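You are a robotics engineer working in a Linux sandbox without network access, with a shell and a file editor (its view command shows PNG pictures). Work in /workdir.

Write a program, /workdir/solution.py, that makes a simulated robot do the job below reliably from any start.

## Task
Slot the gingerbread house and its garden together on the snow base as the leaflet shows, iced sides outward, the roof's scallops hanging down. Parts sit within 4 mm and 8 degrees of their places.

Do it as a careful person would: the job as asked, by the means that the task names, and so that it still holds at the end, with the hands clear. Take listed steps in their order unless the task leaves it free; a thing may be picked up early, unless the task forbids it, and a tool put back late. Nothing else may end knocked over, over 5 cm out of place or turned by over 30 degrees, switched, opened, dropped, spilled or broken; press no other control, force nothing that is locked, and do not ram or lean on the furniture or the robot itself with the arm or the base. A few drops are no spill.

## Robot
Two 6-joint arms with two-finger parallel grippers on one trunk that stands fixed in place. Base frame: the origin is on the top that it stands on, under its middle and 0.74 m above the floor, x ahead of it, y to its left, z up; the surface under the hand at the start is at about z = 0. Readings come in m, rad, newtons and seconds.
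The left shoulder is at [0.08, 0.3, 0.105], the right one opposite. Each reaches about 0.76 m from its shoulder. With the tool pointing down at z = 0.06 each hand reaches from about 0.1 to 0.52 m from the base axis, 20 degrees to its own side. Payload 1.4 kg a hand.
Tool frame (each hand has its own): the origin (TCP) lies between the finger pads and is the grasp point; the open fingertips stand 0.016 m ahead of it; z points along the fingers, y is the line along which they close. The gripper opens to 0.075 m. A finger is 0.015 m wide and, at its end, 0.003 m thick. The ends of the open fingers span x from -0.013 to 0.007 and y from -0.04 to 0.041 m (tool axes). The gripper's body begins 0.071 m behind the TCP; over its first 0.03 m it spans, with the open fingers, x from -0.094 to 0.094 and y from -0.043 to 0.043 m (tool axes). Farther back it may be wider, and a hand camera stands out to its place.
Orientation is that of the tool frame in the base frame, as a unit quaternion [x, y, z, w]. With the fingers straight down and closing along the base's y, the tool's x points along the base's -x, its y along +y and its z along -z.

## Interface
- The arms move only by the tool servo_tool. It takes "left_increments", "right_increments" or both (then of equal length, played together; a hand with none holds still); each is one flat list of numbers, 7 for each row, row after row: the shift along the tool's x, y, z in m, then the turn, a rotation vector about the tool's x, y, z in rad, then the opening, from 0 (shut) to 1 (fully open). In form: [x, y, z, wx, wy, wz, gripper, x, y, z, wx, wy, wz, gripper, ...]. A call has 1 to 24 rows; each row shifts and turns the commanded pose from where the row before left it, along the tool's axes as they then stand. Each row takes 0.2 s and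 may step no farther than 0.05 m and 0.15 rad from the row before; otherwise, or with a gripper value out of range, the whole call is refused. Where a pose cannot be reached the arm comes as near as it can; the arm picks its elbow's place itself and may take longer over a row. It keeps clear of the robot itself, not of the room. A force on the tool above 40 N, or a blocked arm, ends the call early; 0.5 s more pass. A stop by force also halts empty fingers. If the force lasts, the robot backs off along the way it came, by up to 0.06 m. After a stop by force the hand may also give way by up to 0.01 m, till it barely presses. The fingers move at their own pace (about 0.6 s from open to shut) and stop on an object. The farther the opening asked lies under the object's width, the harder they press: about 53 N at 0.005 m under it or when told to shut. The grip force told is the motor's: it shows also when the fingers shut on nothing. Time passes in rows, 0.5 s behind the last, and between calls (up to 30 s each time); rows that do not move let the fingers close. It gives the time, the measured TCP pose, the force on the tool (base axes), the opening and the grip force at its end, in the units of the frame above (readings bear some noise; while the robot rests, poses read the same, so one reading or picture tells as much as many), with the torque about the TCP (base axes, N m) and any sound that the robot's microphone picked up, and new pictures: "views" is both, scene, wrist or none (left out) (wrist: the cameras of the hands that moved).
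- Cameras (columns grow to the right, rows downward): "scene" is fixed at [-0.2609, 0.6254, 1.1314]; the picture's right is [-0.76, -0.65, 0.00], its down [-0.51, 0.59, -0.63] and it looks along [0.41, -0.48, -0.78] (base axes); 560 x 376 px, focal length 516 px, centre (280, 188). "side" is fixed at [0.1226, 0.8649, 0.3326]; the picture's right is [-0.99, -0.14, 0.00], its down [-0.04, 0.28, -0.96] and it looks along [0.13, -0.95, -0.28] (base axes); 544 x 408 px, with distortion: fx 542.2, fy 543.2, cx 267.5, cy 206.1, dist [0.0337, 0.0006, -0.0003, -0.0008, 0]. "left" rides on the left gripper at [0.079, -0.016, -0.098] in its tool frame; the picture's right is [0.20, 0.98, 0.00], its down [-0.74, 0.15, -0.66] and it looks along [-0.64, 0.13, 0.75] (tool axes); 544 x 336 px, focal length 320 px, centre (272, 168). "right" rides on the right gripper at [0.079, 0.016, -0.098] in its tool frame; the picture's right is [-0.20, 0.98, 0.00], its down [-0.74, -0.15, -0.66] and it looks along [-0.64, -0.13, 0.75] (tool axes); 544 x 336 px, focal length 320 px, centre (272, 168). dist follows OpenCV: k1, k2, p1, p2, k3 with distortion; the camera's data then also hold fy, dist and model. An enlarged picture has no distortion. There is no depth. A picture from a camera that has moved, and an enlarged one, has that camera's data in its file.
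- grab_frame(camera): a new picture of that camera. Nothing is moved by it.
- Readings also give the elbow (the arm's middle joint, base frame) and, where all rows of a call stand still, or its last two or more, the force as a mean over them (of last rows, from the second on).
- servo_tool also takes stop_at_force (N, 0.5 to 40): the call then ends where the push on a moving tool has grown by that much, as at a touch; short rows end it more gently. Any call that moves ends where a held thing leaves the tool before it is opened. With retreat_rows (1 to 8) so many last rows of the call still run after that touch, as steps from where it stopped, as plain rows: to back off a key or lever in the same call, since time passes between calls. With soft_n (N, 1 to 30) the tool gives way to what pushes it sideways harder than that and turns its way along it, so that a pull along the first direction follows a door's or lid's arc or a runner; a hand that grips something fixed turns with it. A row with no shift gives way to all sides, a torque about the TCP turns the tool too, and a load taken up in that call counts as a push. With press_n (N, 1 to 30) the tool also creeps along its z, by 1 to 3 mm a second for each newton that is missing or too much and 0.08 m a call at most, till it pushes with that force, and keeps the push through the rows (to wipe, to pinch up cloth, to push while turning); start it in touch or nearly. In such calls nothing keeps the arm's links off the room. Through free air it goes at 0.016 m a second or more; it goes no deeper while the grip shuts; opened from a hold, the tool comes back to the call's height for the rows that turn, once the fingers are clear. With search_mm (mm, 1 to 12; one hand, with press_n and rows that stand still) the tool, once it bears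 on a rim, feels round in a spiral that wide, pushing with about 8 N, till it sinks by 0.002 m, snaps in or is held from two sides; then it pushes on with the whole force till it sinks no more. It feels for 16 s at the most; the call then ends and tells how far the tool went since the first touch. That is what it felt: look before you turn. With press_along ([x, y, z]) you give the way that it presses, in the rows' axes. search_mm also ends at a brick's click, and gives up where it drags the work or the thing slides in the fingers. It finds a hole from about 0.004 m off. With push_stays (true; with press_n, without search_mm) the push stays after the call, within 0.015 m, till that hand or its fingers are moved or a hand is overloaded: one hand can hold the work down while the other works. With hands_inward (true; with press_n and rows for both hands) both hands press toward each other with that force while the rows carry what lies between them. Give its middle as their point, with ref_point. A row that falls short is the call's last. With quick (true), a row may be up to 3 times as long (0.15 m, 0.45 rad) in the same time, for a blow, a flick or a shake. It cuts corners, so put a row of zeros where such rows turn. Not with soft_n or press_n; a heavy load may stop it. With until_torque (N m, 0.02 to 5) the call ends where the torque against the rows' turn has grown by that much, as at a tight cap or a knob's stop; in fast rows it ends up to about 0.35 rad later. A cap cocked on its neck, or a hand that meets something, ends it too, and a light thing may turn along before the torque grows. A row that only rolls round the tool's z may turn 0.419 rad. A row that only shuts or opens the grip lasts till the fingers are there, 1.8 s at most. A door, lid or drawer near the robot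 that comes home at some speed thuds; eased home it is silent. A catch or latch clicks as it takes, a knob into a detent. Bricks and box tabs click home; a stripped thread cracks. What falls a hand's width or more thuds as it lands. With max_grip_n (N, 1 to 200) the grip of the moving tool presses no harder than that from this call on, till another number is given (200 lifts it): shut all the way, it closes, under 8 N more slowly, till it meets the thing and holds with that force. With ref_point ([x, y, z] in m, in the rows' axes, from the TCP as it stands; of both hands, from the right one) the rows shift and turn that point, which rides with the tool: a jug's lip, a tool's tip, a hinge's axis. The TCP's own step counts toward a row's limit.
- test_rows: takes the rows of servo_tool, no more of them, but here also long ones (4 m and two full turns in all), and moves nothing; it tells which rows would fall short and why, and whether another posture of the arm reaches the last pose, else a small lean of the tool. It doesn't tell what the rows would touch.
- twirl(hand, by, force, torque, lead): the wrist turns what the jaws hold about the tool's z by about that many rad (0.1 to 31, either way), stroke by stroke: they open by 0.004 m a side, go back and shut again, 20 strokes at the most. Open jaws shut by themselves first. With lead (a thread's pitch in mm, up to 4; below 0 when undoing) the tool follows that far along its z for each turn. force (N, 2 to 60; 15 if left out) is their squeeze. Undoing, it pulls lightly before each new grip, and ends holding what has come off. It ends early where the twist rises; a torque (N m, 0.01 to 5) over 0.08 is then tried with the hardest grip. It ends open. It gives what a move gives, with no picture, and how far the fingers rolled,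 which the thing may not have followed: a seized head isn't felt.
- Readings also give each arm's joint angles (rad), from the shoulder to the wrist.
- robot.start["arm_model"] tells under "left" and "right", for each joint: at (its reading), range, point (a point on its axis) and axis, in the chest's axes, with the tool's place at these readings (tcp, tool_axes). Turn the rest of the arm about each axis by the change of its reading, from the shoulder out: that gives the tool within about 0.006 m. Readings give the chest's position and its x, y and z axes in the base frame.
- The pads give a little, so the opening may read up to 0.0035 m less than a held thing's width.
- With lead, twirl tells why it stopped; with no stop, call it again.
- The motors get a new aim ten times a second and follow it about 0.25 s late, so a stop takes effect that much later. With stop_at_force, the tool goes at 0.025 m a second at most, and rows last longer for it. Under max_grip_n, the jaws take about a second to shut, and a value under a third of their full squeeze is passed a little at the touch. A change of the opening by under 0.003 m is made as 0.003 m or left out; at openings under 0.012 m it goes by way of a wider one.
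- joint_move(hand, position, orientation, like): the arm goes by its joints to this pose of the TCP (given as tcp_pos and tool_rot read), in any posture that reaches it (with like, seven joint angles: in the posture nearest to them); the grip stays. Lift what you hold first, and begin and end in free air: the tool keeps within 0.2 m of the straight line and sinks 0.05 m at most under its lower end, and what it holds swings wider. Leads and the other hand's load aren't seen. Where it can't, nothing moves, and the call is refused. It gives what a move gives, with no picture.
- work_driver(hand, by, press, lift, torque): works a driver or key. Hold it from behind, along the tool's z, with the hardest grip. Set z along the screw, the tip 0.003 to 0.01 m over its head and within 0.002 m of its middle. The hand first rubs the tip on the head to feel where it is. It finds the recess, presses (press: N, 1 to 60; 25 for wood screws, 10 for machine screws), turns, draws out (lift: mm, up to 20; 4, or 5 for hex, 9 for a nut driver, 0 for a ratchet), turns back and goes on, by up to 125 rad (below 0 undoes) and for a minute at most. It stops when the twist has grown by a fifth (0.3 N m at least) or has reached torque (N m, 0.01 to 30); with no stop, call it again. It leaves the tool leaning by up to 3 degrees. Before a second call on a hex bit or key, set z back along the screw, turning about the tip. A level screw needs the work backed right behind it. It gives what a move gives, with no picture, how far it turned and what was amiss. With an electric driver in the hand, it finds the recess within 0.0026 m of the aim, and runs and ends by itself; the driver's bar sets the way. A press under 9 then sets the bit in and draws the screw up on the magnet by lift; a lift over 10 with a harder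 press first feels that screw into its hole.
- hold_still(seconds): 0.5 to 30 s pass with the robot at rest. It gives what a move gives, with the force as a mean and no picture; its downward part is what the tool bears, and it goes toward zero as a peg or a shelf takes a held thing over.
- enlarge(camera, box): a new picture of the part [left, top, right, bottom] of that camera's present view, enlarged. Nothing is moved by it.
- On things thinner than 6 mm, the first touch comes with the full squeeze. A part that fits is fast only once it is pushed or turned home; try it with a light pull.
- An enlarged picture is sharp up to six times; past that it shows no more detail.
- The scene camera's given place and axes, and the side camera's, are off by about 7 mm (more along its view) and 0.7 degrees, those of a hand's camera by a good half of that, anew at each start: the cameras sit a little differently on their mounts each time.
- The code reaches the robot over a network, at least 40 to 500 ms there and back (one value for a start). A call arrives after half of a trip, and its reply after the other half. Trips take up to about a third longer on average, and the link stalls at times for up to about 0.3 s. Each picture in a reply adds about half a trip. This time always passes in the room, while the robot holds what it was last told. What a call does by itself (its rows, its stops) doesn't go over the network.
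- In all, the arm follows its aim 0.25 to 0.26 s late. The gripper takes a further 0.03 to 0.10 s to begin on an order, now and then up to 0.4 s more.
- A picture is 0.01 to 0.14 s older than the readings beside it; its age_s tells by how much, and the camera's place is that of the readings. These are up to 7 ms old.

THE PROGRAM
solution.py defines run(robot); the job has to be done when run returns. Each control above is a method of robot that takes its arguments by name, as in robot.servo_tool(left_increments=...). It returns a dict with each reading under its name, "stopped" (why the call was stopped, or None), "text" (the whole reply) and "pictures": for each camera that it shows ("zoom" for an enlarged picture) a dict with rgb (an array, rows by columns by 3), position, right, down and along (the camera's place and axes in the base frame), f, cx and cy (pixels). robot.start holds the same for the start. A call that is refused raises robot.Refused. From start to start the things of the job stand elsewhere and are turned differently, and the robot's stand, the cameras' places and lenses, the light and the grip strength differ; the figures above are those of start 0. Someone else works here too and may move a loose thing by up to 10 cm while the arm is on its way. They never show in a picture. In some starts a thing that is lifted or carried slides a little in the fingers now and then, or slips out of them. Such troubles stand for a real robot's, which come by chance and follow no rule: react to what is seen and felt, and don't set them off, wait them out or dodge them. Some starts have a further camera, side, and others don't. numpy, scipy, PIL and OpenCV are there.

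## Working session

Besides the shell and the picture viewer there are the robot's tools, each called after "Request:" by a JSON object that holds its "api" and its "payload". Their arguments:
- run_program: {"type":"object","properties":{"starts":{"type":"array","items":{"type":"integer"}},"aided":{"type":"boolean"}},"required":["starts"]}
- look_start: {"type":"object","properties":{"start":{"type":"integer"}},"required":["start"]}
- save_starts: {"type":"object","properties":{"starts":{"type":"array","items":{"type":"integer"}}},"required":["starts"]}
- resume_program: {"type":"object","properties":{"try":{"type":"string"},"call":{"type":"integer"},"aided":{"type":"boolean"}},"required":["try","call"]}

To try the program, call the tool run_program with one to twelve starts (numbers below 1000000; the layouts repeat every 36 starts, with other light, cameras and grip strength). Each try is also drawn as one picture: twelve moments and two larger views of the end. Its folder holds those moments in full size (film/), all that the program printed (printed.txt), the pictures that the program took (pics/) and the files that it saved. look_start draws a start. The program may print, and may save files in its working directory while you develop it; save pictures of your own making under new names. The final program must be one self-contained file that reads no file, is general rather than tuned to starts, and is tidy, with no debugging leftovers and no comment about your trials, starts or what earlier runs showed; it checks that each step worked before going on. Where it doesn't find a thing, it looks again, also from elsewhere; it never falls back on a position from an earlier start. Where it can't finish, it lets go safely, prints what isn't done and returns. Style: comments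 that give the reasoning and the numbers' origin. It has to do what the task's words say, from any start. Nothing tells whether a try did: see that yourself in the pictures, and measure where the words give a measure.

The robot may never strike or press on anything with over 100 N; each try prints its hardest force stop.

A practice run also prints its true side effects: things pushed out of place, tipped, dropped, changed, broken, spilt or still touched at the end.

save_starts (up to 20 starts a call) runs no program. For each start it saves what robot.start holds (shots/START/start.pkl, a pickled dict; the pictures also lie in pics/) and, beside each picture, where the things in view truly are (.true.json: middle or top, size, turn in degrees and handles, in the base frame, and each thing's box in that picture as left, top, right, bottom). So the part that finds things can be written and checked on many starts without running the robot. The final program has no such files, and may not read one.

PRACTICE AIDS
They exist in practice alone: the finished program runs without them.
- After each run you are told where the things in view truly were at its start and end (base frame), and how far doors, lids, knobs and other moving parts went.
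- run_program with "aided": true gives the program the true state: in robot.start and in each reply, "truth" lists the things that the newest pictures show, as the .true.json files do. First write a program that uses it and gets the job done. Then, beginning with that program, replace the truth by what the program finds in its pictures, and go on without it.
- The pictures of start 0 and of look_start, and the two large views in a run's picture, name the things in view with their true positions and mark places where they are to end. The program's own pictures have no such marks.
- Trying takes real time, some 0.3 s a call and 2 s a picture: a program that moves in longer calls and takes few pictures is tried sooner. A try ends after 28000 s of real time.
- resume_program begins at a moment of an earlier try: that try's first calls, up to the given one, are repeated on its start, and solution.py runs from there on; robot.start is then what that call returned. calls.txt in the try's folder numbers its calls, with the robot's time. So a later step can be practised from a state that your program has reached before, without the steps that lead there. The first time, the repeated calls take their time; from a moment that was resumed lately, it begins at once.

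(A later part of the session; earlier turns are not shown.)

```bash
cd /workdir/dev; cat job.py
```

```text
from cell import *
#--
# ---------------------------------------------------------------------------------------------------------------
# The job: the leaflet's places, and how a part is taken, carried, slotted in and checked.
# ---------------------------------------------------------------------------------------------------------------
# The points of each kind of part (mm) that have to find their way into a slot, or over a peg.
TIPS = {kind: np.array([(0, -u, 0), (0, u, 0)]) / 1000
        for kind, u in dict(wall=70, roof=52, door=45, window=45, tree=14, man=14, fence=30, chimney=12, stick=0, gumdrop=0).items()}
TIPS['ridge'] = np.array([(-0.052, 0, 0), (0.052, 0, 0)])
SUNK = dict(stick=15, ridge=0, gumdrop=0, chimney=0)  # how deep (mm) a part sits in its rack; the plates by 9 mm
MESH = 0.03  # the height over its place at which a gable's slots reach the foot of the walls' slots
GRASPS = {kind: Grasps(kind) for kind in SKINS}
REGRIP = 1.5  # the cost of one more pick and place, on the scale of grasp_costs
CLEARINGS = [(245, -340), (310, -340), (280, -200), (420, 390)]  # bare spots on the mat (mm)
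SEATED = [0.002, 0.002, 0.002, 0.03, 0.08, 0.03]  # the spread of a part that has just been let go
ASKEW = [screw((0, 0, 0.003, x, y, 0)) for x, y in ((0.75, 0), (-0.75, 0), (0, 0.75), (0, -0.75))]  # caught on a rim
NUDGED = [0.0008, 0.0008, 0.0003, 0.005, 0.015, 0.01]  # and how far it may have been pushed since it was inspected


class Lost(Exception):
    """A part (the argument) is not where it was thought to be."""


class Place:
    """Where a part is to go. `entry`: the height above it (mm) at which the part has to find its slot.
    `anchors`: points in the part's frame (mm) and the places of the parts that take them. `over`: places that it shuts in."""

    def __init__(self, name, kind, T, entry, anchors=(), over=()):
        self.name, self.kind, self.T, self.anchors = name, kind, T, anchors
        self.entry, self.rise = entry / 1000, entry / 1000 + 0.014
        # From this height on the part is let go. In a plain slot it falls home by itself, where a push might snap it.
        self.near = 0.0055 if entry and not anchors else 0.004
        self.carriers = list(dict.fromkeys(place for _, place in anchors))
        self.needs = self.carriers + list(over)
        self.part = self.seen = None

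    def ties(self):
        return [Tie(place.part, None, place.seen, NUDGED) for place in self.carriers]

    def goal(self):
        """The place, shifted and turned about the upright to where the parts that carry it truly stand."""
        if not self.anchors or not all(place.part for place in self.carriers):
            return self.T
        drawn = move(self.T, np.array([point for point, place in self.anchors]) / 1000)
        true = np.array([move(place.part.T @ inv(place.T), p) for p, (_, place) in zip(drawn, self.anchors)])
        a, b = ((p - p.mean(0)) @ (1, 1j, 0) for p in (drawn, true))
        return shift(true.mean(0)) @ turn(2, np.angle(np.vdot(a, b))) @ shift(-drawn.mean(0)) @ self.T

    def holds(self, part, T=None):
        """Whether the part sits at its goal (or at T) as closely as the task asks: tips and middle within 4 mm, not tilted."""
        T, points = self.goal() if T is None else T, np.vstack([TIPS[self.kind], part.shape.middle])
        miss = np.linalg.norm(move(part.T @ GRASPS[self.kind].symmetries, points) - move(T, points), axis=2)
        return miss.max(1).min() < 0.004 and part.T[:3, 2] @ T[:3, 2] > np.cos(np.radians(7))


def leaflet():
    """The places, in the leaflet's order."""
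    walls = [Place(f'{name} wall', 'wall', at(HOUSE_X, HOUSE_Y + 45 * s, SLOT_Z, -90 * s), 10) for name, s in SIDE.items()]
    gables = [Place(f'{kind} gable', kind, at(HOUSE_X + 52 * s, HOUSE_Y, SNOW_Z, 90 + 90 * s), 60,
                    [((0, -45 * s, 35), walls[0]), ((0, 45 * s, 35), walls[1])]) for kind, s in (('window', 1), ('door', -1))]
    slope = shift(-LUG / 1000, 0, (SLOPE - LUG) / 1000) @ turn(1, np.pi / 4) @ shift(-0.0035, 0, 0)
    roofs = [Place(f'{name} roof', 'roof', at(HOUSE_X, HOUSE_Y, SNOW_Z, -90 * s) @ slope, 0,
                   [((0, 52 * s, 0), gables[0]), ((0, -52 * s, 0), gables[1])]) for name, s in SIDE.items()]
    top = SNOW_Z + SHOULDER
    ridge = Place('ridge', 'ridge', at(HOUSE_X, HOUSE_Y, top), 11.7, [((52, 0, 10), gables[0]), ((-52, 0, 10), gables[1])], roofs)
    sweets = [Place(name, name.split()[-1], at(HOUSE_X + x, HOUSE_Y, top + 8), 6, [((d, 0, 0), ridge) for d in (-9, 9)])
              for name, x in (('back gumdrop', 31), ('front gumdrop', -31), ('chimney', 0))]
    garden = [Place(name, name.split()[-1], at(x, HOUSE_Y + y, SLOT_Z), 10)
              for name, x, y in (('left stick', 302, 26), ('right stick', 302, -26), ('tree', 288, 72), ('man', 288, -72),
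                                 ('left fence', 238, 60), ('right fence', 238, -60))]
    return walls + gables + roofs + [ridge] + sweets + garden


class Leg:
    """One pick and place. The part is held by its grasp c; `symmetry` tells which way round at either end."""

    def __init__(self, arm, part, origin, place, c, symmetry):
        grasps = GRASPS[part.name]
        self.arm, self.part, self.origin, self.place = arm, part, origin, place
        self.grasp, self.end = grasps.poses[symmetry[0], c], place.goal() @ grasps.poses[symmetry[1], c]
        self.width, self.opening, self.back = grasps.width[c], grasps.opening[c], grasps.back[c]

    def likeness(self, tools):
        """How alike poses of this arm's tool are to the leg's ends: 1 at either, 0.15 from about 35 degrees or 0.17 m off."""
        off = [np.linalg.norm((tools - T) * (1, 1, 1, 5), axis=(-2, -1)) for T in (self.origin.T @ self.grasp, self.end)]
        return np.maximum(1 - np.min(off, 0), 0.15)


class Builder(Cell):
    def __init__(self, robot):
        super().__init__(robot)
        self.places = leaflet()
        self.lost = [self.unseen(kind) for kind in SWEETS]

    @staticmethod
    def unseen(kind):
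        """A part that is yet to be found. The search for it begins in front of the right arm."""
        return Thing(kind, SHAPES[kind], at(330, -300, 0))

    def seek(self, part):
        """Finds a part anew. Its last place counts as taken till the search is over."""
        likely = [part.T] + [place.T for place in (*self.places, *self.rests(part)) if place.kind == part.name]
        found = self.find(part, np.array(likely))
        self.parts = [other for other in self.parts if other is not part] + [part] * found

    def rests(self, part):
        """Free places where a part can be stood down to be gripped anew."""
        kind = part.name
        if kind in SWEETS:
            poses = [at(x, y, MAT_Z, yaw) for x, y in CLEARINGS for yaw in (0, 45)]
            if kind == 'chimney' and part.T[2, 2] < 0.5:  # one that lies may have to be turned round first
                poses += [at(x, y, MAT_Z + 10, yaw) @ turn(1, np.pi / 2) @ shift(0, 0, -0.018)
                          for x, y in CLEARINGS[:3] for yaw in range(0, 360, 90)]
        elif kind == 'ridge':  # across two of the long racks
            poses = [at(x, y, 21, yaw) for x, y in ((275, 230), (427, 230), (437, -190)) for yaw in (-25, 0, 25)]
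        elif kind == 'stick':
            poses = [T for name, T in RACKED if name == kind]
        else:
            half = min(part.shape.high[1] * 1000, 75)
            poses = [at(x, y, RACK_Z, yaw) for x, y, length, slot in RACKS if slot > half for yaw in (0, 180)]
        others = [other for other in self.parts if other is not part]
        return [Place('rest', kind, T, SUNK.get(kind, 9)) for T in poses if gaps(move(T, SKINS[kind]), np.zeros(1), others) > 0.002]

    def plan(self, part, place, rests=(), failed=(), strict=True):
        """The cost of the best way to get a part to its place by way of any rests, and that way's first leg.
        Whatever is like a leg that has `failed` costs more."""
        grasps, arms = GRASPS[part.name], list(self.arms.values())
        entry = place.entry * 1000 if self.is_near(part, place) else SUNK.get(part.name, 9)
        stops = [Place('origin', part.name, part.T, entry), place, *rests]

        def cost(arm, stop):
            tools = stop.goal() @ grasps.poses
            return (grasp_costs(arm, tools, grasps.back, grasps.opening, stop, self.fixtures(arm, part), strict)
                    + sum(leg.likeness(tools) for leg in failed if leg.arm is arm))
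        costs = np.array([[cost(arm, stop) for arm in arms] for stop in stops])
        legs = costs.min(2)[:, None] + costs.min(2) + grasps.cost + REGRIP
        total, following = dijkstra(legs.min((2, 3)), indices=1, return_predecessors=True)
        if np.isinf(total[0]):
            return np.inf, None
        stop = following[0]
        a, c = np.unravel_index(legs[0, stop].argmin(), legs.shape[2:])
        return total[0], Leg(arms[a], part, stops[0], stops[stop], c, costs[[0, stop], a, :, c].argmin(1))

    @staticmethod
    def is_near(part, place):
        return np.linalg.norm((part.T - place.T)[:3, 3] * (1, 1, 0.3)) < 0.025

    def spares(self, place):
        """The parts that could fill a place. One that sits badly in it comes before all others."""
        parts = [part for part in self.parts if part.name == place.kind and all(part is not other.part for other in self.places)]
        return [part for part in parts if self.is_near(part, place)] or parts

    def next_leg(self, place, failed):
        """The next pick and place toward filling this place, or None if there is no part or no way."""
        while self.lost:
            self.seek(self.lost[0])
            del self.lost[0]
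        if not self.spares(place):
            self.snapshots = []
            self.seek(self.unseen(place.kind))
        ways = [self.plan(part, place, failed=failed) for part in self.spares(place)]
        # A regrip is thought about only if the straight way costs more than the regrip alone would, and a tight way last.
        for strict, bearable in ((True, 2 * REGRIP + 1), (False, 1000)):
            if all(cost > bearable for cost, leg in ways):
                ways = [self.plan(part, place, self.rests(part), failed, strict) for part in self.spares(place)]
        return min(ways, key=lambda way: way[0])[1] if ways else None

    def aim(self, leg):
        """The tool's pose for the grasp. There is known to be room for it only near where it was planned."""
        T = leg.part.T @ leg.grasp
        off = twist(inv(leg.origin.T @ leg.grasp) @ T)
        if np.linalg.norm(off[:3]) + 0.06 * np.linalg.norm(off[3:]) > 0.009:
            raise Stopped('the part has moved')
        return T

    def approach(self, leg):
        """Brings the open hand in front of the part, and makes sure that the part is still there."""
        arm, part = leg.arm, leg.part
        ends = [part.T @ leg.grasp, leg.end]
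        self.park(arm.partner, self.needs(arm, ends + [arm.withdrawn(T, leg.back) for T in ends]))
        arm.open_to(leg.opening)
        self.travel(arm, arm.joints(arm.withdrawn(ends[0], leg.back)))
        view = self.picture(arm.hand)
        # A plate that is seen edge-on shows little of itself, so only a vote against it counts.
        least = 0.1 if part.name in SWEETS else -0.05
        if self.fit([view], self.resting(part)) < SEEN and self.likeness(part, [(view, self.hiders())]) < least:
            raise Lost(part)
        arm.settle(arm.withdrawn(self.aim(leg), leg.back), np.zeros(3), 0.002, 3)

    def take(self, leg):
        """Closes the fingers round the part with 3 to 7 N: gingerbread may snap from about 9 N on."""
        arm, part = leg.arm, leg.part
        arm.slide(self.aim(leg))
        if np.linalg.norm((arm.tool() - self.aim(leg))[:3, 3]) > 0.007:
            raise Stopped('the hand is held up')
        self.fit([self.picture(arm.hand)], self.resting(part))
        arm.settle(self.aim(leg), np.zeros(3), 0.0012)
        # Squeezes are in mm. A pinch varies by some tenths, so the same one gets a few tries before a harder one.
        # A gumdrop tapers, so it is felt for in steps. It and the stick are light, and need less force.
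        if part.name in ('gumdrop', 'stick'):
            squeezes, least = (1.1, 1.5, 2, 2, 2.5, 3), 1.8
        elif leg.width < 0.0075:
            squeezes, least = (0.5, 0.5, 0.5, 0.5, 0.8, 0.8), 3.5
        else:
            squeezes, least = (1, 1, 1, 1.4, 1.4), 2.8
        for squeeze in squeezes:
            if arm.pinch(leg.width, squeeze / 1000) > least:
                break
            arm.open_to(leg.opening)
        else:
            raise Lost(part)
        # The pads centre the part and turn it flat between them.
        off = twist(inv(arm.tool()) @ part.T @ leg.grasp) * (1, 0, 1, 0, 1, 0)
        arm.held, arm.seat = part, screw(off) @ inv(leg.grasp)

    @contextmanager
    def holding(self, leg):
        """Grips a part. Whatever happens then, the hand ends open and drawn back."""
        arm, self.snapshots = leg.arm, []
        self.approach(leg)
        try:
            self.take(leg)
            yield
        finally:
            self.scenery()
            arm.held = None
            arm.open_to(leg.opening)
            with suppress(NoWay):
                arm.slide(arm.withdrawn(arm.tool(), leg.back))

    def lift(self, leg):
        """Draws the held part out of its slot. One that leans there comes out along its own height, and a loose one
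        is drawn away from whatever it lies beside."""
        arm, part = leg.arm, leg.part
        up = part.T[:3, 2] if part.T[2, 2] > 0.97 else np.array([0, 0, 1])
        if part.name in SWEETS and not leg.origin.entry:
            ups = up + 0.3 * np.array([(0, 0, 0), (1, 0, 0), (-1, 0, 0), (0, 1, 0), (0, -1, 0)])
            halfway = arm.joints(shift(0.007 * ups) @ arm.tool())
            up = ups[np.nan_to_num(clearance(arm, halfway, arm.opening, self.obstacles(arm), arm.load(), 0.003)).argmax()]
        clear = shift(leg.origin.rise * up) @ arm.tool()
        for _ in range(3):
            with suppress(Stopped):
                return arm.slide(clear)
            if arm.squeeze < 1:
                break
        arm.held = None
        raise Lost(part)

    def pictures(self, arm, points):
        """The working hand's view, and the other's: whole, to tell where it is, and enlarged."""
        views = [self.picture(arm.hand), self.picture(arm.partner.hand, points)]
        return views + [self.picture(arm.partner.hand)] if views[1].f > 1.1 * arm.partner.lens['f'] else views

    def look(self, arm, place, slip=0.001, touching=False):
        """Sees how the held part sits in the fingers, where it may slide by about `slip` and swivel, and how it stands to
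        its place. That takes both hands' cameras, as one alone can't tell a slide along its line of sight."""
        self.scenery()
        part = arm.held
        views = self.pictures(arm, np.vstack([move(T, SKINS[part.name]) for T in (part.T, place.goal())]))
        focus = Tie(part, arm.body, arm.seat, [slip, 0.0003, slip, 0.004, 20 * slip, 0.004], inv(arm.seat))
        share = self.fit(views, focus, place.ties(), arm if touching else None, turn(1, np.array([-0.5, 0.5])))
        if share < SEEN and arm.squeeze < 1:
            raise Lost(part)
        return share

    def bring(self, leg, place, again):
        """Carries the held part over its place and brings the other hand's camera to watch from the side.
        If the part shows badly from there, or this is done `again`, chance picks another side."""
        arm, goal, skin = leg.arm, place.goal(), SKINS[place.kind]
        tool = goal @ inv(arm.seat)
        blockers = self.needs(arm, [tool, arm.withdrawn(tool, leg.back)])
        with suppress(Stopped):
            self.park(arm.partner, blockers)
        self.travel(arm, arm.joints(shift(0, 0, place.rise) @ tool))
        sight = goal[:3, 3] - (tool @ arm.eye)[:3, 3]
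        aside = np.array([sight[1], -sight[0], 0]) / np.hypot(*sight[:2])
        # To be seen: the part's foot as it enters, and the lower end of its body, which the fingers may hide.
        points = [move(shift(0, 0, height) @ goal, skin[skin[:, 2] < top]) for height, top in ((place.entry + 0.004, 0.001), (place.rise, 0.03))]
        points = np.vstack([group[::len(group) // 10 + 1] for group in points])
        for chance in (0.4 * again, 0.4, 0.6):
            facings = np.array([aside, -aside]) + (0, 0, 0.6) + RANDOM.uniform(-1, 1, (2, 3)) * chance + (0, 0, chance)
            self.watch(arm.partner, points, facings, blockers)
            if self.look(arm, place, 0.002) > 0.4:
                return

    @staticmethod
    def misses(arm, place):
        """How far the tips of the held part are beside their places, and how far above them."""
        tips = TIPS[place.kind]
        x, y, z = (move(arm.tool() @ arm.seat, tips) - move(place.goal(), tips)).T
        return np.hypot(x, y), z

    @staticmethod
    def above(arm, place, height):
        """The tool's pose that holds the part at this height over its place."""
        return shift(0, 0, height) @ place.goal() @ inv(arm.seat)

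    def insert(self, arm, place):
        """Gets the held part into its slot. It won't slide in from the rim, so a miss means a new aim."""
        entry = place.entry
        for _ in range(4):
            with suppress(Stopped):
                hover = self.above(arm, place, entry + 0.007)
                arm.slide(hover)
                arm.settle(hover, arm.seat[:3, 3], 0.002, 3)
                arm.relax()
                for _ in range(2):
                    self.look(arm, place)
                    arm.align(self.above(arm, place, entry), move(arm.seat, TIPS[place.kind]), 0.0004)
                arm.dip(self.misses(arm, place)[1].max() - max(entry - 0.006, -0.001), arm.seat[:3, 3])
                self.look(arm, place, touching=True)
                aside, heights = self.misses(arm, place)
                # Being lower than the rim proves the aim. Without a slot, the aim itself has to be seen.
                entered = heights.max() < max(entry - 0.0015, place.near) and (entry or aside.max() < 0.0017)
                if entered and (entry < MESH or self.mesh(arm, place)) and self.lower(arm, place):
                    return True
        arm.slide(self.above(arm, place, place.rise))
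        return False

    def mesh(self, arm, place):
        """A gable has to find the walls' slots once more, half way down. There is no room for a run-up in there,
        so the aim is mended by nudges."""
        point = move(arm.seat, (0, 0, 0.016))
        for _ in range(4):
            arm.slide(self.above(arm, place, MESH + 0.007), 0.002)
            self.look(arm, place, touching=True)
            arm.settle(self.above(arm, place, max(self.misses(arm, place)[1].mean(), MESH + 0.003)), point, 0.0008)
            arm.dip(self.misses(arm, place)[1].max() - MESH + 0.008, point)
            self.look(arm, place, touching=True)
            if self.misses(arm, place)[1].max() < MESH - 0.004:
                return True
        return False

    def lower(self, arm, place):
        """Takes the part nearly home, in stages that are too short to press hard if it catches."""
        last = np.inf
        while (heights := self.misses(arm, place)[1]).max() > place.near:
            if heights.max() > last - 0.001:
                return False
            last = heights.max()
            arm.slide(self.above(arm, place, max(heights.min() - 0.011, 0.001)), 0.002)
            self.look(arm, place, touching=True)
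        return True

    def deliver(self, leg):
        """Puts the held part in its place. If that fails it goes back where it came from, or to a rest."""
        arm, part = leg.arm, leg.part
        symmetries = GRASPS[part.name].symmetries
        for count, place in enumerate((leg.place, leg.place, leg.origin, leg.origin, *self.rests(part)[:3])):
            with suppress(Stopped):
                costs = grasp_costs(arm, place.goal() @ symmetries @ inv(arm.seat), leg.back, leg.opening, place,
                                    self.fixtures(arm, part), strict=False)
                if np.isfinite(costs.min()):
                    arm.seat = arm.seat @ inv(symmetries[costs.argmin()])
                    self.bring(leg, place, count > 0)
                    if self.insert(arm, place):
                        return place
        # The last resort is to lower it till it nearly touches whatever is below.
        poses = shift(np.outer(np.arange(0, 0.4, 0.002), (0, 0, -1))) @ arm.tool()
        q = arm.joints(poses)
        q = q[np.cumprod(slack(q) > 0) > 0]
        arm.slide(poses[np.cumprod(clearance(arm, q[1:], arm.opening, self.obstacles(arm), arm.load()) > 0.001).sum()])
        raise Stopped('the part could not be put anywhere')

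    def carry(self, leg):
        """Carries out a leg, and tells where the part was put."""
        with self.holding(leg):
            self.lift(leg)
            place = self.deliver(leg)
        leg.part.T = place.goal()
        return place

    def inspect(self, arm, place):
        """Sees where a part has come to rest, with both cameras as they stand, and from closer if that isn't convincing."""
        part = place.part
        share = self.fit(self.pictures(arm, move(part.T, SKINS[part.name])), Tie(part, None, part.T, SEATED), place.ties())
        for seen in [place] + place.carriers:
            seen.seen = seen.part.T
        if share < SEEN or not place.holds(part):
            self.confirm(place)

    def confirm(self, place):
        """Takes a second opinion. A part that was felt to go in counts as placed unless the pictures speak against it."""
        part, self.snapshots = place.part, []
        self.study(part.name, part.T)
        part.T = place.goal() if place.holds(part) else part.T
        focus = Tie(part, None, part.T, SEATED, shift(part.shape.middle))
        if self.polish(focus, self.snapshots, ASKEW if part.name in SWEETS else ()) > SEEN:
            place.seen = part.T
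            place.part = part if place.holds(part) else None
        elif self.likeness(part, self.snapshots) < -0.05:
            place.part = None
            raise Lost(part)
        else:
            part.T = place.seen = place.goal()

    @contextmanager
    def trying(self, step):
        """Tells of a step that fails, and lets the work go on."""
        try:
            yield
        except Lost as lost:
            part, self.snapshots = lost.args[0], []
            print(f'{step}: the {part.name} is not where it should be')
            self.lost.append(part)
        except (Stopped, self.robot.Refused, ValueError) as trouble:  # the last comes from a fit that breaks down
            print(f'{step}: {trouble}')

    def fill(self, place):
        """A place takes one to three legs if all goes well; the others are for what goes wrong."""
        failed = []
        for _ in range(8):
            with self.trying(place.name):
                leg = self.next_leg(place, failed[1:])  # a single failure may be bad luck
                if not leg:
                    print(f'{place.name}: no part was found that a hand can take there')
                    return
                failed.append(leg)
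                end = self.carry(leg)
                if end is place:
                    place.part, place.seen = leg.part, leg.part.T
                    self.inspect(leg.arm, place)
                elif end is leg.place:
                    failed.pop()
            if place.part or len(failed) > 4:
                return

    def review(self):
        """Looks at the work from all round, since a later step may have upset an earlier one."""
        self.snapshots = []
        corners = np.array([(0.24, -0.05, 0.03), (0.24, 0.1, 0.03), (0.45, 0.025, 0.16)])
        for arm in self.arms.values():
            self.park(arm.partner)
            for facing in ((-1, 0.4 * SIDE[arm.hand], 1), (0.1, SIDE[arm.hand], 0.9)):
                self.snapshot(arm, corners, [facing], (0.27, 0.4))
        overview = self.snapshots
        for place in self.places:
            if part := place.part:
                with self.trying(place.name):
                    share = self.polish(Tie(part, None, part.T, NUDGED), overview)
                    if not place.holds(part) or share < SEEN and self.likeness(part, overview) < -0.05:
                        self.confirm(place)
                    place.seen = part.T

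    def straighten(self, place):
        """The gables have play in the walls, and stay leaning once their load is off their feet. The ridge, gripped
        where it is and drawn back along its length, takes them along. Tells whether that was called for."""
        ridge = place.part
        if not ridge or abs((ridge.T - place.T)[0, 3]) < 0.0025:
            return False
        leg = self.plan(ridge, Place(place.name, place.kind, place.T, 0))[1]
        if not leg:
            raise NoWay('no hand can get at the ridge')
        with self.holding(leg):
            upright = shift((place.T - ridge.T)[0, 3], 0, 0) @ leg.arm.tool()
            leg.arm.slide(upright, 0.001)
            leg.arm.settle(upright, np.zeros(3), 0.001, 3)
        for rider in self.places:
            if rider.part and place in rider.carriers:
                rider.part.T = rider.goal()
        return True

    def is_open(self, place):
        """Whether a place is empty, all that it needs is there, and nothing has been built on it."""
        built_on = any(other.part and place in other.needs for other in self.places)
        return not place.part and not built_on and all(need.part for need in place.needs)

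    def build(self):
        self.wake()
        with self.trying('survey'):
            self.survey()
        ridge, = (place for place in self.places if place.kind == 'ridge')
        for rounds_left in (3, 2, 1, 0):
            for place in self.places:
                if self.is_open(place):
                    self.fill(place)
            with self.trying('review'):
                self.review()
                if rounds_left and self.straighten(ridge):
                    continue
                if not any(map(self.is_open, self.places)):
                    return


def run(robot):
    builder = Builder(robot)
    with builder.trying('start'):
        builder.build()
        for arm in builder.arms.values():
            with builder.trying('parking'):
                builder.park(arm)
    undone = [place.name for place in builder.places if not (place.part and place.holds(place.part, place.T))]
    print('Not done: ' + ', '.join(undone) if undone else 'The house and its garden stand.')
```

```bash
cd /workdir/dev; cat cell.py
```

```text
from plan import *
from contextlib import contextmanager, suppress
#--
# ---------------------------------------------------------------------------------------------------------------
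# The work cell: where everything is, how that is seen, and how the arms get about.
# Spreads are in m along x, y, z and in rad about them.
# ---------------------------------------------------------------------------------------------------------------
FIXED_CAMERA_DOUBT = [0.006, 0.006, 0.012, 0.01, 0.01, 0.01]  # the data sheet's 7 mm and 0.7 degrees
HAND_CAMERA_DOUBT = [0.003, 0.003, 0.007, 0.005, 0.005, 0.005]
STANDING = [0.001, 0.002, 0.0003, 0.005, 0.03, 0.012]  # the play of a part in a rack
LYING = [0.003, 0.003, 0.0005, 0.01, 0.01, 0.1]  # a loose part on the ground
PARKED = np.array([(swing, -0.45, elbow, 1.1, np.pi / 2, 0) for swing in (0, -0.3, -0.6) for elbow in (1.95, 1.45)])
OUTLOOKS = np.array([(x, y, 0.03) for x in (0.22, 0.33, 0.45) for y in (-0.37, -0.2, 0.025, 0.22, 0.39)])
# A loose part that hasn't been found yet may lie anywhere in this layer.
BLANKET = Thing('blanket', Shape().box(50, 600, -520, 560, 0, 35, 'unknown').done())


class Cell:
    def __init__(self, robot):
        self.robot = robot
        self.arms = {hand: Arm(robot, hand) for hand in SIDE}
        self.arms['left'].partner, self.arms['right'].partner = self.arms['right'], self.arms['left']
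        self.kit = [Thing(kind, SHAPES[kind]) for kind in ('base', 'board')]
        self.parts = [Thing(kind, SHAPES[kind], T) for kind, T in RACKED]
        self.stand, self.room = Thing('stand', POLE, rough=True), Thing('room', ROOM)
        self.snapshots = []

    def scenery(self):
        """All that a camera may see, with the arms and what they hold where they are now."""
        things = self.kit + self.parts + [self.stand]
        for arm in self.arms.values():
            arm.body.T, arm.body.shape = arm.tool(), gripper_shape(arm.opening)
            frames = arm.frames(arm.q)
            things += [arm.body] + [Thing(arm.hand, shape, frames[k], rough=True) for k, shape in LINK_SHAPES.items()]
            if arm.held:
                arm.held.T = arm.body.T @ arm.seat
        return things

    def hiders(self):
        """A copy of the robot as it stands now, for what it hides in a picture."""
        return [Thing(thing.name, thing.shape, thing.T, rough=True) for thing in self.scenery() if thing.rough]

    def fixtures(self, arm, spared):
        """All that can't get out of an arm's way, the other arm's foot included, but for one part."""
        foot = Thing('arm', Balls(*(values[:4] for values in arm.partner.balls(PARKED[1], 0))))
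        return self.kit + [part for part in self.parts if part is not spared] + [self.stand, self.room, foot]

    def obstacles(self, arm):
        self.scenery()
        other = arm.partner
        return self.fixtures(arm, arm.held) + [Thing('arm', Balls(*other.balls(other.q, other.opening)))]

    def locate(self, pictures):
        """Finds the robot's place in the kit's frame with the fixed cameras: the model's colours are tried at a grid
        of places and turns, and the best of them are refined by their edges."""
        pictures = {name: pictures[name] for name in ('scene', 'side') if name in pictures}
        x, y, yaw = (a.ravel() for a in np.meshgrid(*[np.arange(-0.2, 0.201, 0.0125)] * 2, np.radians(np.arange(-20, 21, 4))))
        middle = np.array([0.35, 0.025, 0])
        places = shift(middle + np.c_[x, y, 0 * x]) @ turn(2, yaw) @ shift(-middle)
        view = View(pictures['scene'], Thing('camera', None, camera_pose(pictures['scene'])))
        caster = Caster(view, self.kit + self.parts)
        pixels = np.stack(np.meshgrid(*(np.arange(-20.0, n + 20, 3) for n in view.size)), -1).reshape(-1, 2)
        faces, depth = caster.cast(pixels)
        chosen = np.random.default_rng(0).permutation(np.nonzero(faces >= 0)[0])[:600]
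        points = view.T[:3, 3] + view.rays(pixels[chosen]) * depth[chosen, None]
        model = Probes.emphasise(caster.colours[faces[chosen]])
        model -= model.mean(0)
        scores = []
        for chunk in np.array_split(places, 12):
            seen = Probes.emphasise(view.sample(view.project(move(chunk, points))[0], 2.0))
            seen -= seen.mean(1, keepdims=True)
            scores.append((seen * model).sum((1, 2)) / np.sqrt((seen ** 2).sum((1, 2)) + 1))
        scores, results = np.concatenate(scores), []
        for _ in range(4):
            best = scores.argmax()
            scores[np.hypot(x - x[best], y - y[best]) < 0.03] = -np.inf
            self.stand_at(inv(places[best]))
            cameras = {name: Thing(name, None, self.stand.T @ camera_pose(picture)) for name, picture in pictures.items()}
            ties = [Tie(self.stand, None, self.stand.T, [0.012, 0.012, 0.0005, 0.0005, 0.0005, 0.035], self.stand.T @ shift(middle))]
            ties += [Tie(cameras[name], self.stand, camera_pose(picture), FIXED_CAMERA_DOUBT) for name, picture in pictures.items()]
            things = self.scenery()
            fit = Fit([(View(picture, cameras[name]), things) for name, picture in pictures.items()], ties).run()
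            results.append((fit.support(), self.stand.T))
            if results[-1][0] > 0.5:
                break
        support, T = max(results, key=lambda result: result[0])
        self.stand_at(T)
        return support

    def stand_at(self, T):
        self.stand.T = T
        for arm in self.arms.values():
            arm.stand = T

    def picture(self, hand, points=None):
        """A hand camera's picture, enlarged to hold just these points, but to no less than the model's 0.33 mm a pixel."""
        arm = self.arms[hand]
        whole = View(arm.lens, arm.body, arm.eye)
        if points is not None:
            px, depth = whole.project(points)
            size = whole.size * min(1, max(*((np.ptp(px, axis=0) + 24) / whole.size), 0.00033 * whole.f / depth.mean()))
            corner = np.clip((px.min(0) + px.max(0) - size) / 2, 0, whole.size - size)
            if size[0] < 0.85 * whole.size[0]:
                box = [int(v) for v in (*corner, *(corner + size))]
                return View(self.robot.enlarge(camera=hand, box=box)['pictures']['zoom'], arm.body, arm.eye)
        return View(self.robot.grab_frame(camera=hand)['pictures'][hand], arm.body, arm.eye)

    def fit(self, views, focus=None, ties=(), touching=None, upsets=()):
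        """Fits the tools and the things with ties to the views, and tells how well the part in `focus` shows. An arm
        that is `touching` something bends, so nothing is learnt about it then."""
        things = self.scenery()
        scenes = [(view, things) for view in views]
        arms = [arm for arm in self.arms.values() if any(view.mount is arm.body for view in views)]
        ties = [*ties, *(Tie(arm.body, None, arm.body.T, arm.doubt()[0] + (arm is touching) * 16 * arm.SCATTER) for arm in arms)]
        fit, share = fit_part(scenes, focus, ties, upsets) if focus else (Fit(scenes, ties).run(), 0)
        for arm in arms:
            if arm is not touching and any(view.mount is arm.body and fit.support(view=view) > SEEN for view in views):
                arm.learn(arm.body.T, fit.spread(arm.body))
            if arm.held and share > 0.4:
                arm.seat = inv(arm.body.T) @ arm.held.T
        if focus and share < 0.35 and not focus.base:
            focus.thing.T = focus.T
        return share

    @staticmethod
    def resting(part):
        """The tie of a part that waits to be taken."""
        if part.name not in SWEETS and part.T[2, 2] > 0.95:
            return Tie(part, None, part.T, STANDING)
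        # Nothing in a picture tells how a round thing is turned, so that is not left to chance.
        spread = LYING[:5] + [0.002] if part.name == 'gumdrop' and part.T[2, 2] > 0.95 else LYING
        return Tie(part, None, part.T, spread, inv(part.T) @ shift(move(part.T, part.shape.middle)))

    def find_eye(self, arm, pictures):
        """Finds how the hand camera sits on its mount from the outline of the open fingers."""
        camera = Thing('camera', None, camera_mount(arm.hand))
        fingers = [Thing('finger', shape, shift(0, side * arm.opening / 2, 0)) for side, shape in FINGERS.items()]
        Fit([(View(picture, camera), fingers) for picture in pictures], [Tie(camera, None, camera.T, HAND_CAMERA_DOUBT)]).run()
        arm.eye = camera.T

    def travel(self, arm, goal, margin=0.012):
        """Takes the arm to these joint angles on a free way. It slows at corners, which it would cut otherwise."""
        way = route(arm, goal, self.obstacles(arm), arm.load(), margin) if slack(goal) > 0 else None
        if way is None:
            raise NoWay('no free way')
        path = []
        for a, b in zip(way, way[1:]):
            share = np.linspace(0, np.pi, int(span(a, b) / 0.02) + 4)[1:]
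            path.append(a + np.outer((1 - np.cos(share)) / 2, b - a))
        arm.follow(np.vstack(path))
        arm.relax()

    def needs(self, arm, poses):
        """The room that an arm is going to take at these poses of its tool."""
        return [Thing('arm', Balls(*arm.balls(q, arm.opening))) for q in map(arm.joints, poses) if slack(q) > 0]

    def park(self, arm, blockers=()):
        """Draws the arm in, and swings it out or up where the other arm needs the room. Its fingers open, out of the view."""
        gap = clearance(arm, PARKED, 0.075, self.obstacles(arm) + list(blockers), most=0.05)
        home = PARKED[gap.round(3).argmax()]
        if span(arm.q, home) > 0.03:
            self.travel(arm, home, 0.02)
        if arm.grip < 1:
            arm.open_to(0.075)

    def vantages(self, arm, points, facings, blockers=(), distance=(0.2, 0.6)):
        """Joint angles from which the hand camera sees the points, the best first. `facings`: good sides to see them from."""
        count, target = 20000, points.mean(0)
        facings = facings / np.linalg.norm(facings, axis=1)[:, None]
        toward = RANDOM.standard_normal((count, 3)) * 0.6 + RANDOM.choice(facings, count)
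        toward /= np.linalg.norm(toward, axis=1)[:, None]
        far = RANDOM.uniform(*distance, count)
        right = np.cross(toward, RANDOM.standard_normal((count, 3)))
        right /= np.linalg.norm(right, axis=1)[:, None]
        cameras = shift(target + toward * far[:, None])
        cameras[:, :3, :3] = np.stack([right, np.cross(right, toward), -toward], -1)
        # The fingers fill the picture's lower half, so the target goes into the upper one.
        q = arm.joints(cameras @ turn(1, RANDOM.uniform(-0.15, 0.15, count)) @ turn(0, -0.18) @ inv(arm.eye))
        # Gingerbread shows well against the table, and badly against the brown walls beyond it.
        behind = target - toward * target[2] / np.maximum(toward[:, 2:], 0.01)
        dim = (np.abs(behind[:, :2] - (0.335, 0.02)) > (0.365, 0.5)).any(1)
        cost = 3 * (1 - (toward @ facings.T).max(1)) + 3 * far + 0.7 * span(q, arm.q) + dim
        order = np.argsort(cost)
        order = order[((slack(q) > 0.12) & (toward[:, 2] > 0.1))[order]][:1200]
        order = order[clearance(arm, q[order], arm.opening, self.obstacles(arm) + [*blockers, BLANKET], most=0.03) > 0.025]
        # Of those that look from about the same side, the best one stays.
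        order = order[np.sort(np.unique(np.rint(4 * toward[order]), axis=0, return_index=True)[1])]
        screens = [thing for thing in self.scenery() if thing.name != arm.hand and thing is not arm.partner.held]
        for k in order:
            view = View(arm.lens, Thing('camera', None, cameras[k]))
            px, depth = view.project(points)
            cost[k] += 4 * np.mean(Caster(view, screens).cast(px)[1] < depth - 0.004)
        return q[order[np.argsort(cost[order])]]

    def watch(self, arm, *args, **options):
        """Takes the hand camera to a vantage, if there is one that it can get to."""
        q = self.vantages(arm, *args, **options)
        for _ in range(3):
            if len(q):
                with suppress(Stopped):
                    return self.travel(arm, q[0], 0.02)
                q = q[span(q, q[0]) > 0.25]

    def wake(self):
        """Finds the kit, lifts the hands clear and learns how their cameras sit."""
        if self.locate(self.robot.start['pictures']) < 0.4:
            raise Stopped('the kit is not in sight')
        for hand, arm in self.arms.items():
            pictures = [self.robot.start['pictures'][hand]]
            raised = inverse_kinematics(hand, shift(0, 0, 0.028) @ arm.measured)
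            # The wrist can't point straight down much higher than this, so the hand tips outward as it rises on.
            tipped = inverse_kinematics(hand, shift(-0.02, 0, 0.1) @ about(arm.measured[:3, 3], turn(1, -0.45)) @ arm.measured)
            for q in (raised, tipped):
                arm.follow(np.linspace(arm.q, q, 8)[1:])
                pictures.append(self.robot.grab_frame(camera=hand)['pictures'][hand])
            self.find_eye(arm, pictures)
            self.fit([View(pictures[-1], arm.body, arm.eye)])

    def survey(self):
        """Each hand looks over its own side and the snow base from several sides, which also teaches its arm's errors."""
        for arm in self.arms.values():
            s = SIDE[arm.hand]
            for y, facing in ((0.25 * s, (-0.6, 0, 1)), (0.2 * s, (0, 0.7 * s, 1)), (HOUSE_Y / 1000, (0, s, 0.9)),
                              (HOUSE_Y / 1000, (-0.7, 0.3 * s, 1)), (0.25 * s, (0.2, -0.4 * s, 1))):
                self.snapshot(arm, move(shift(0.35, y, 0.03), [(-0.05, 0, 0), (0.05, 0, 0)]), [facing], (0.27, 0.4))
            self.park(arm)

    def snapshot(self, arm, points, facings, distance):
        """Takes a picture from a vantage and keeps it, with the robot as it stands in it."""
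        self.watch(arm, points, np.array(facings), distance=distance)
        view = self.picture(arm.hand)
        self.fit([view])
        robot = self.hiders()
        self.snapshots.append((view.fix(), robot))
        return view

    def onlooker(self, point):
        """The arm on this point's side, with the other one out of its way."""
        arm = self.arms['left' if point[1] > HOUSE_Y / 1000 else 'right']
        self.park(arm.partner)
        return arm

    def study(self, kind, T):
        """Takes two close snapshots of where a part should be, the second across the first."""
        points = move(T, SKINS[kind][::len(SKINS[kind]) // 8 + 1])
        arm = self.onlooker(points.mean(0))
        around = [(np.cos(a), np.sin(a), 1) for a in np.arange(8) * np.pi / 4]
        x, y, _ = self.snapshot(arm, points, around, (0.2, 0.35)).T[:3, 3] - points.mean(0)
        self.snapshot(arm, points, [(y, -x, np.hypot(x, y)), (-y, x, np.hypot(x, y))], (0.2, 0.35))

    def glances(self, part, snapshots):
        """Snapshots, beside what would be in them without this part."""
        others = [self.room] + self.kit + [other for other in self.parts if other is not part]
        return [Glance(view, others + robot) for view, robot in snapshots]

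    def likeness(self, part, snapshots):
        """How far the colours bear out that the part is where it is thought to be: from -1 (gone) to 1."""
        return vote(self.glances(part, snapshots), part.shape.spots(80), part.T)

    def polish(self, focus, snapshots, upsets=()):
        """Fits a part's edges in snapshots, and tells how well it shows."""
        part = focus.thing
        things = self.kit + [other for other in self.parts if other is not part] + [part]
        share = fit_part([(view, things + robot) for view, robot in snapshots], focus, upsets=upsets)[1]
        if share < 0.35:
            part.T = focus.T
        return share

    def spot(self, part, likely, allowed):
        """The pose that the snapshots' colours favour most for a part, and its vote. Besides the `likely` poses it is
        tried all over the table, standing and lying, and then ever closer to the three best spots.
        `allowed` tells for points of the table whether the part's middle may be there."""
        glances, shape = self.glances(part, self.snapshots), part.shape
        attitudes = turn(1, np.array([0, 0.5, -0.5]) * np.pi) @ shift(-shape.middle)

        def tried(draws, attitude, count):
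            spots = shape.spots(count)
            poses = grounded(shift(draws * (1, 1, 0)) @ turn(2, draws[:, 2]) @ attitudes[attitude], spots[0])
            return poses, vote(glances, spots, poses) - ~allowed(draws[:, :2])
        points = GRID[::3, ::3].reshape(-1, 2)
        scores = tried(np.c_[points, RANDOM.uniform(-np.pi, np.pi, len(points))], RANDOM.integers(0, 3, len(points)), 30)[1]
        found = list(zip(vote(glances, shape.spots(80), likely) + 0.05 - ~allowed(move(likely, shape.middle)[:, :2]), likely))
        for _ in range(3):
            best, attitude = np.r_[points[scores.argmax()], 0], RANDOM.integers(0, 3, 3000)
            scores[np.linalg.norm(points - best[:2], axis=1) < 0.03] = -2
            reach = np.array([0.4 * np.ptp(shape.corners)] * 2 + [np.pi])
            for narrowing in (1, 0.25, 0.08):
                draws = best + narrowing * reach * RANDOM.uniform(-1, 1, (len(attitude), 3))
                poses, votes = tried(draws, attitude, 80)
                best, attitude = draws[votes.argmax()], np.full(400, attitude[votes.argmax()])
            found.append((votes.max(), poses[votes.argmax()]))
        return max(found, key=lambda entry: entry[0])

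    def find(self, part, likely):
        """Looks for a part from more and more outlooks, the nearest first. Whatever has its colours is studied closely,
        and is believed only if it has its edges too: the board's rim or a shadow may get a good vote."""
        last = part.T
        outlooks = sorted(OUTLOOKS, key=lambda point: np.linalg.norm(point - last[:3, 3]))
        ruled_out = np.zeros((0, 2))
        if not self.snapshots:
            self.study(part.name, last)
        while outlooks and len(ruled_out) < 6:
            score, T = self.spot(part, likely, lambda points: (cdist(points, ruled_out) > 0.015).all(1))
            if score > 0.25:
                middle = move(T, part.shape.middle)[None, :2]
                self.study(part.name, T)
                score, part.T = self.spot(part, likely, lambda points: cdist(points, middle)[:, 0] < 0.03)
                if score > 0.15 and self.polish(self.resting(part), self.snapshots[-2:]) > SEEN:
                    return True
                part.T, ruled_out = last, np.vstack([ruled_out, middle])
            else:
                point = outlooks.pop(0)
                self.snapshot(self.onlooker(point), point[None], [(0, 0, 1)], (0.25, 0.4))
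        return False
```

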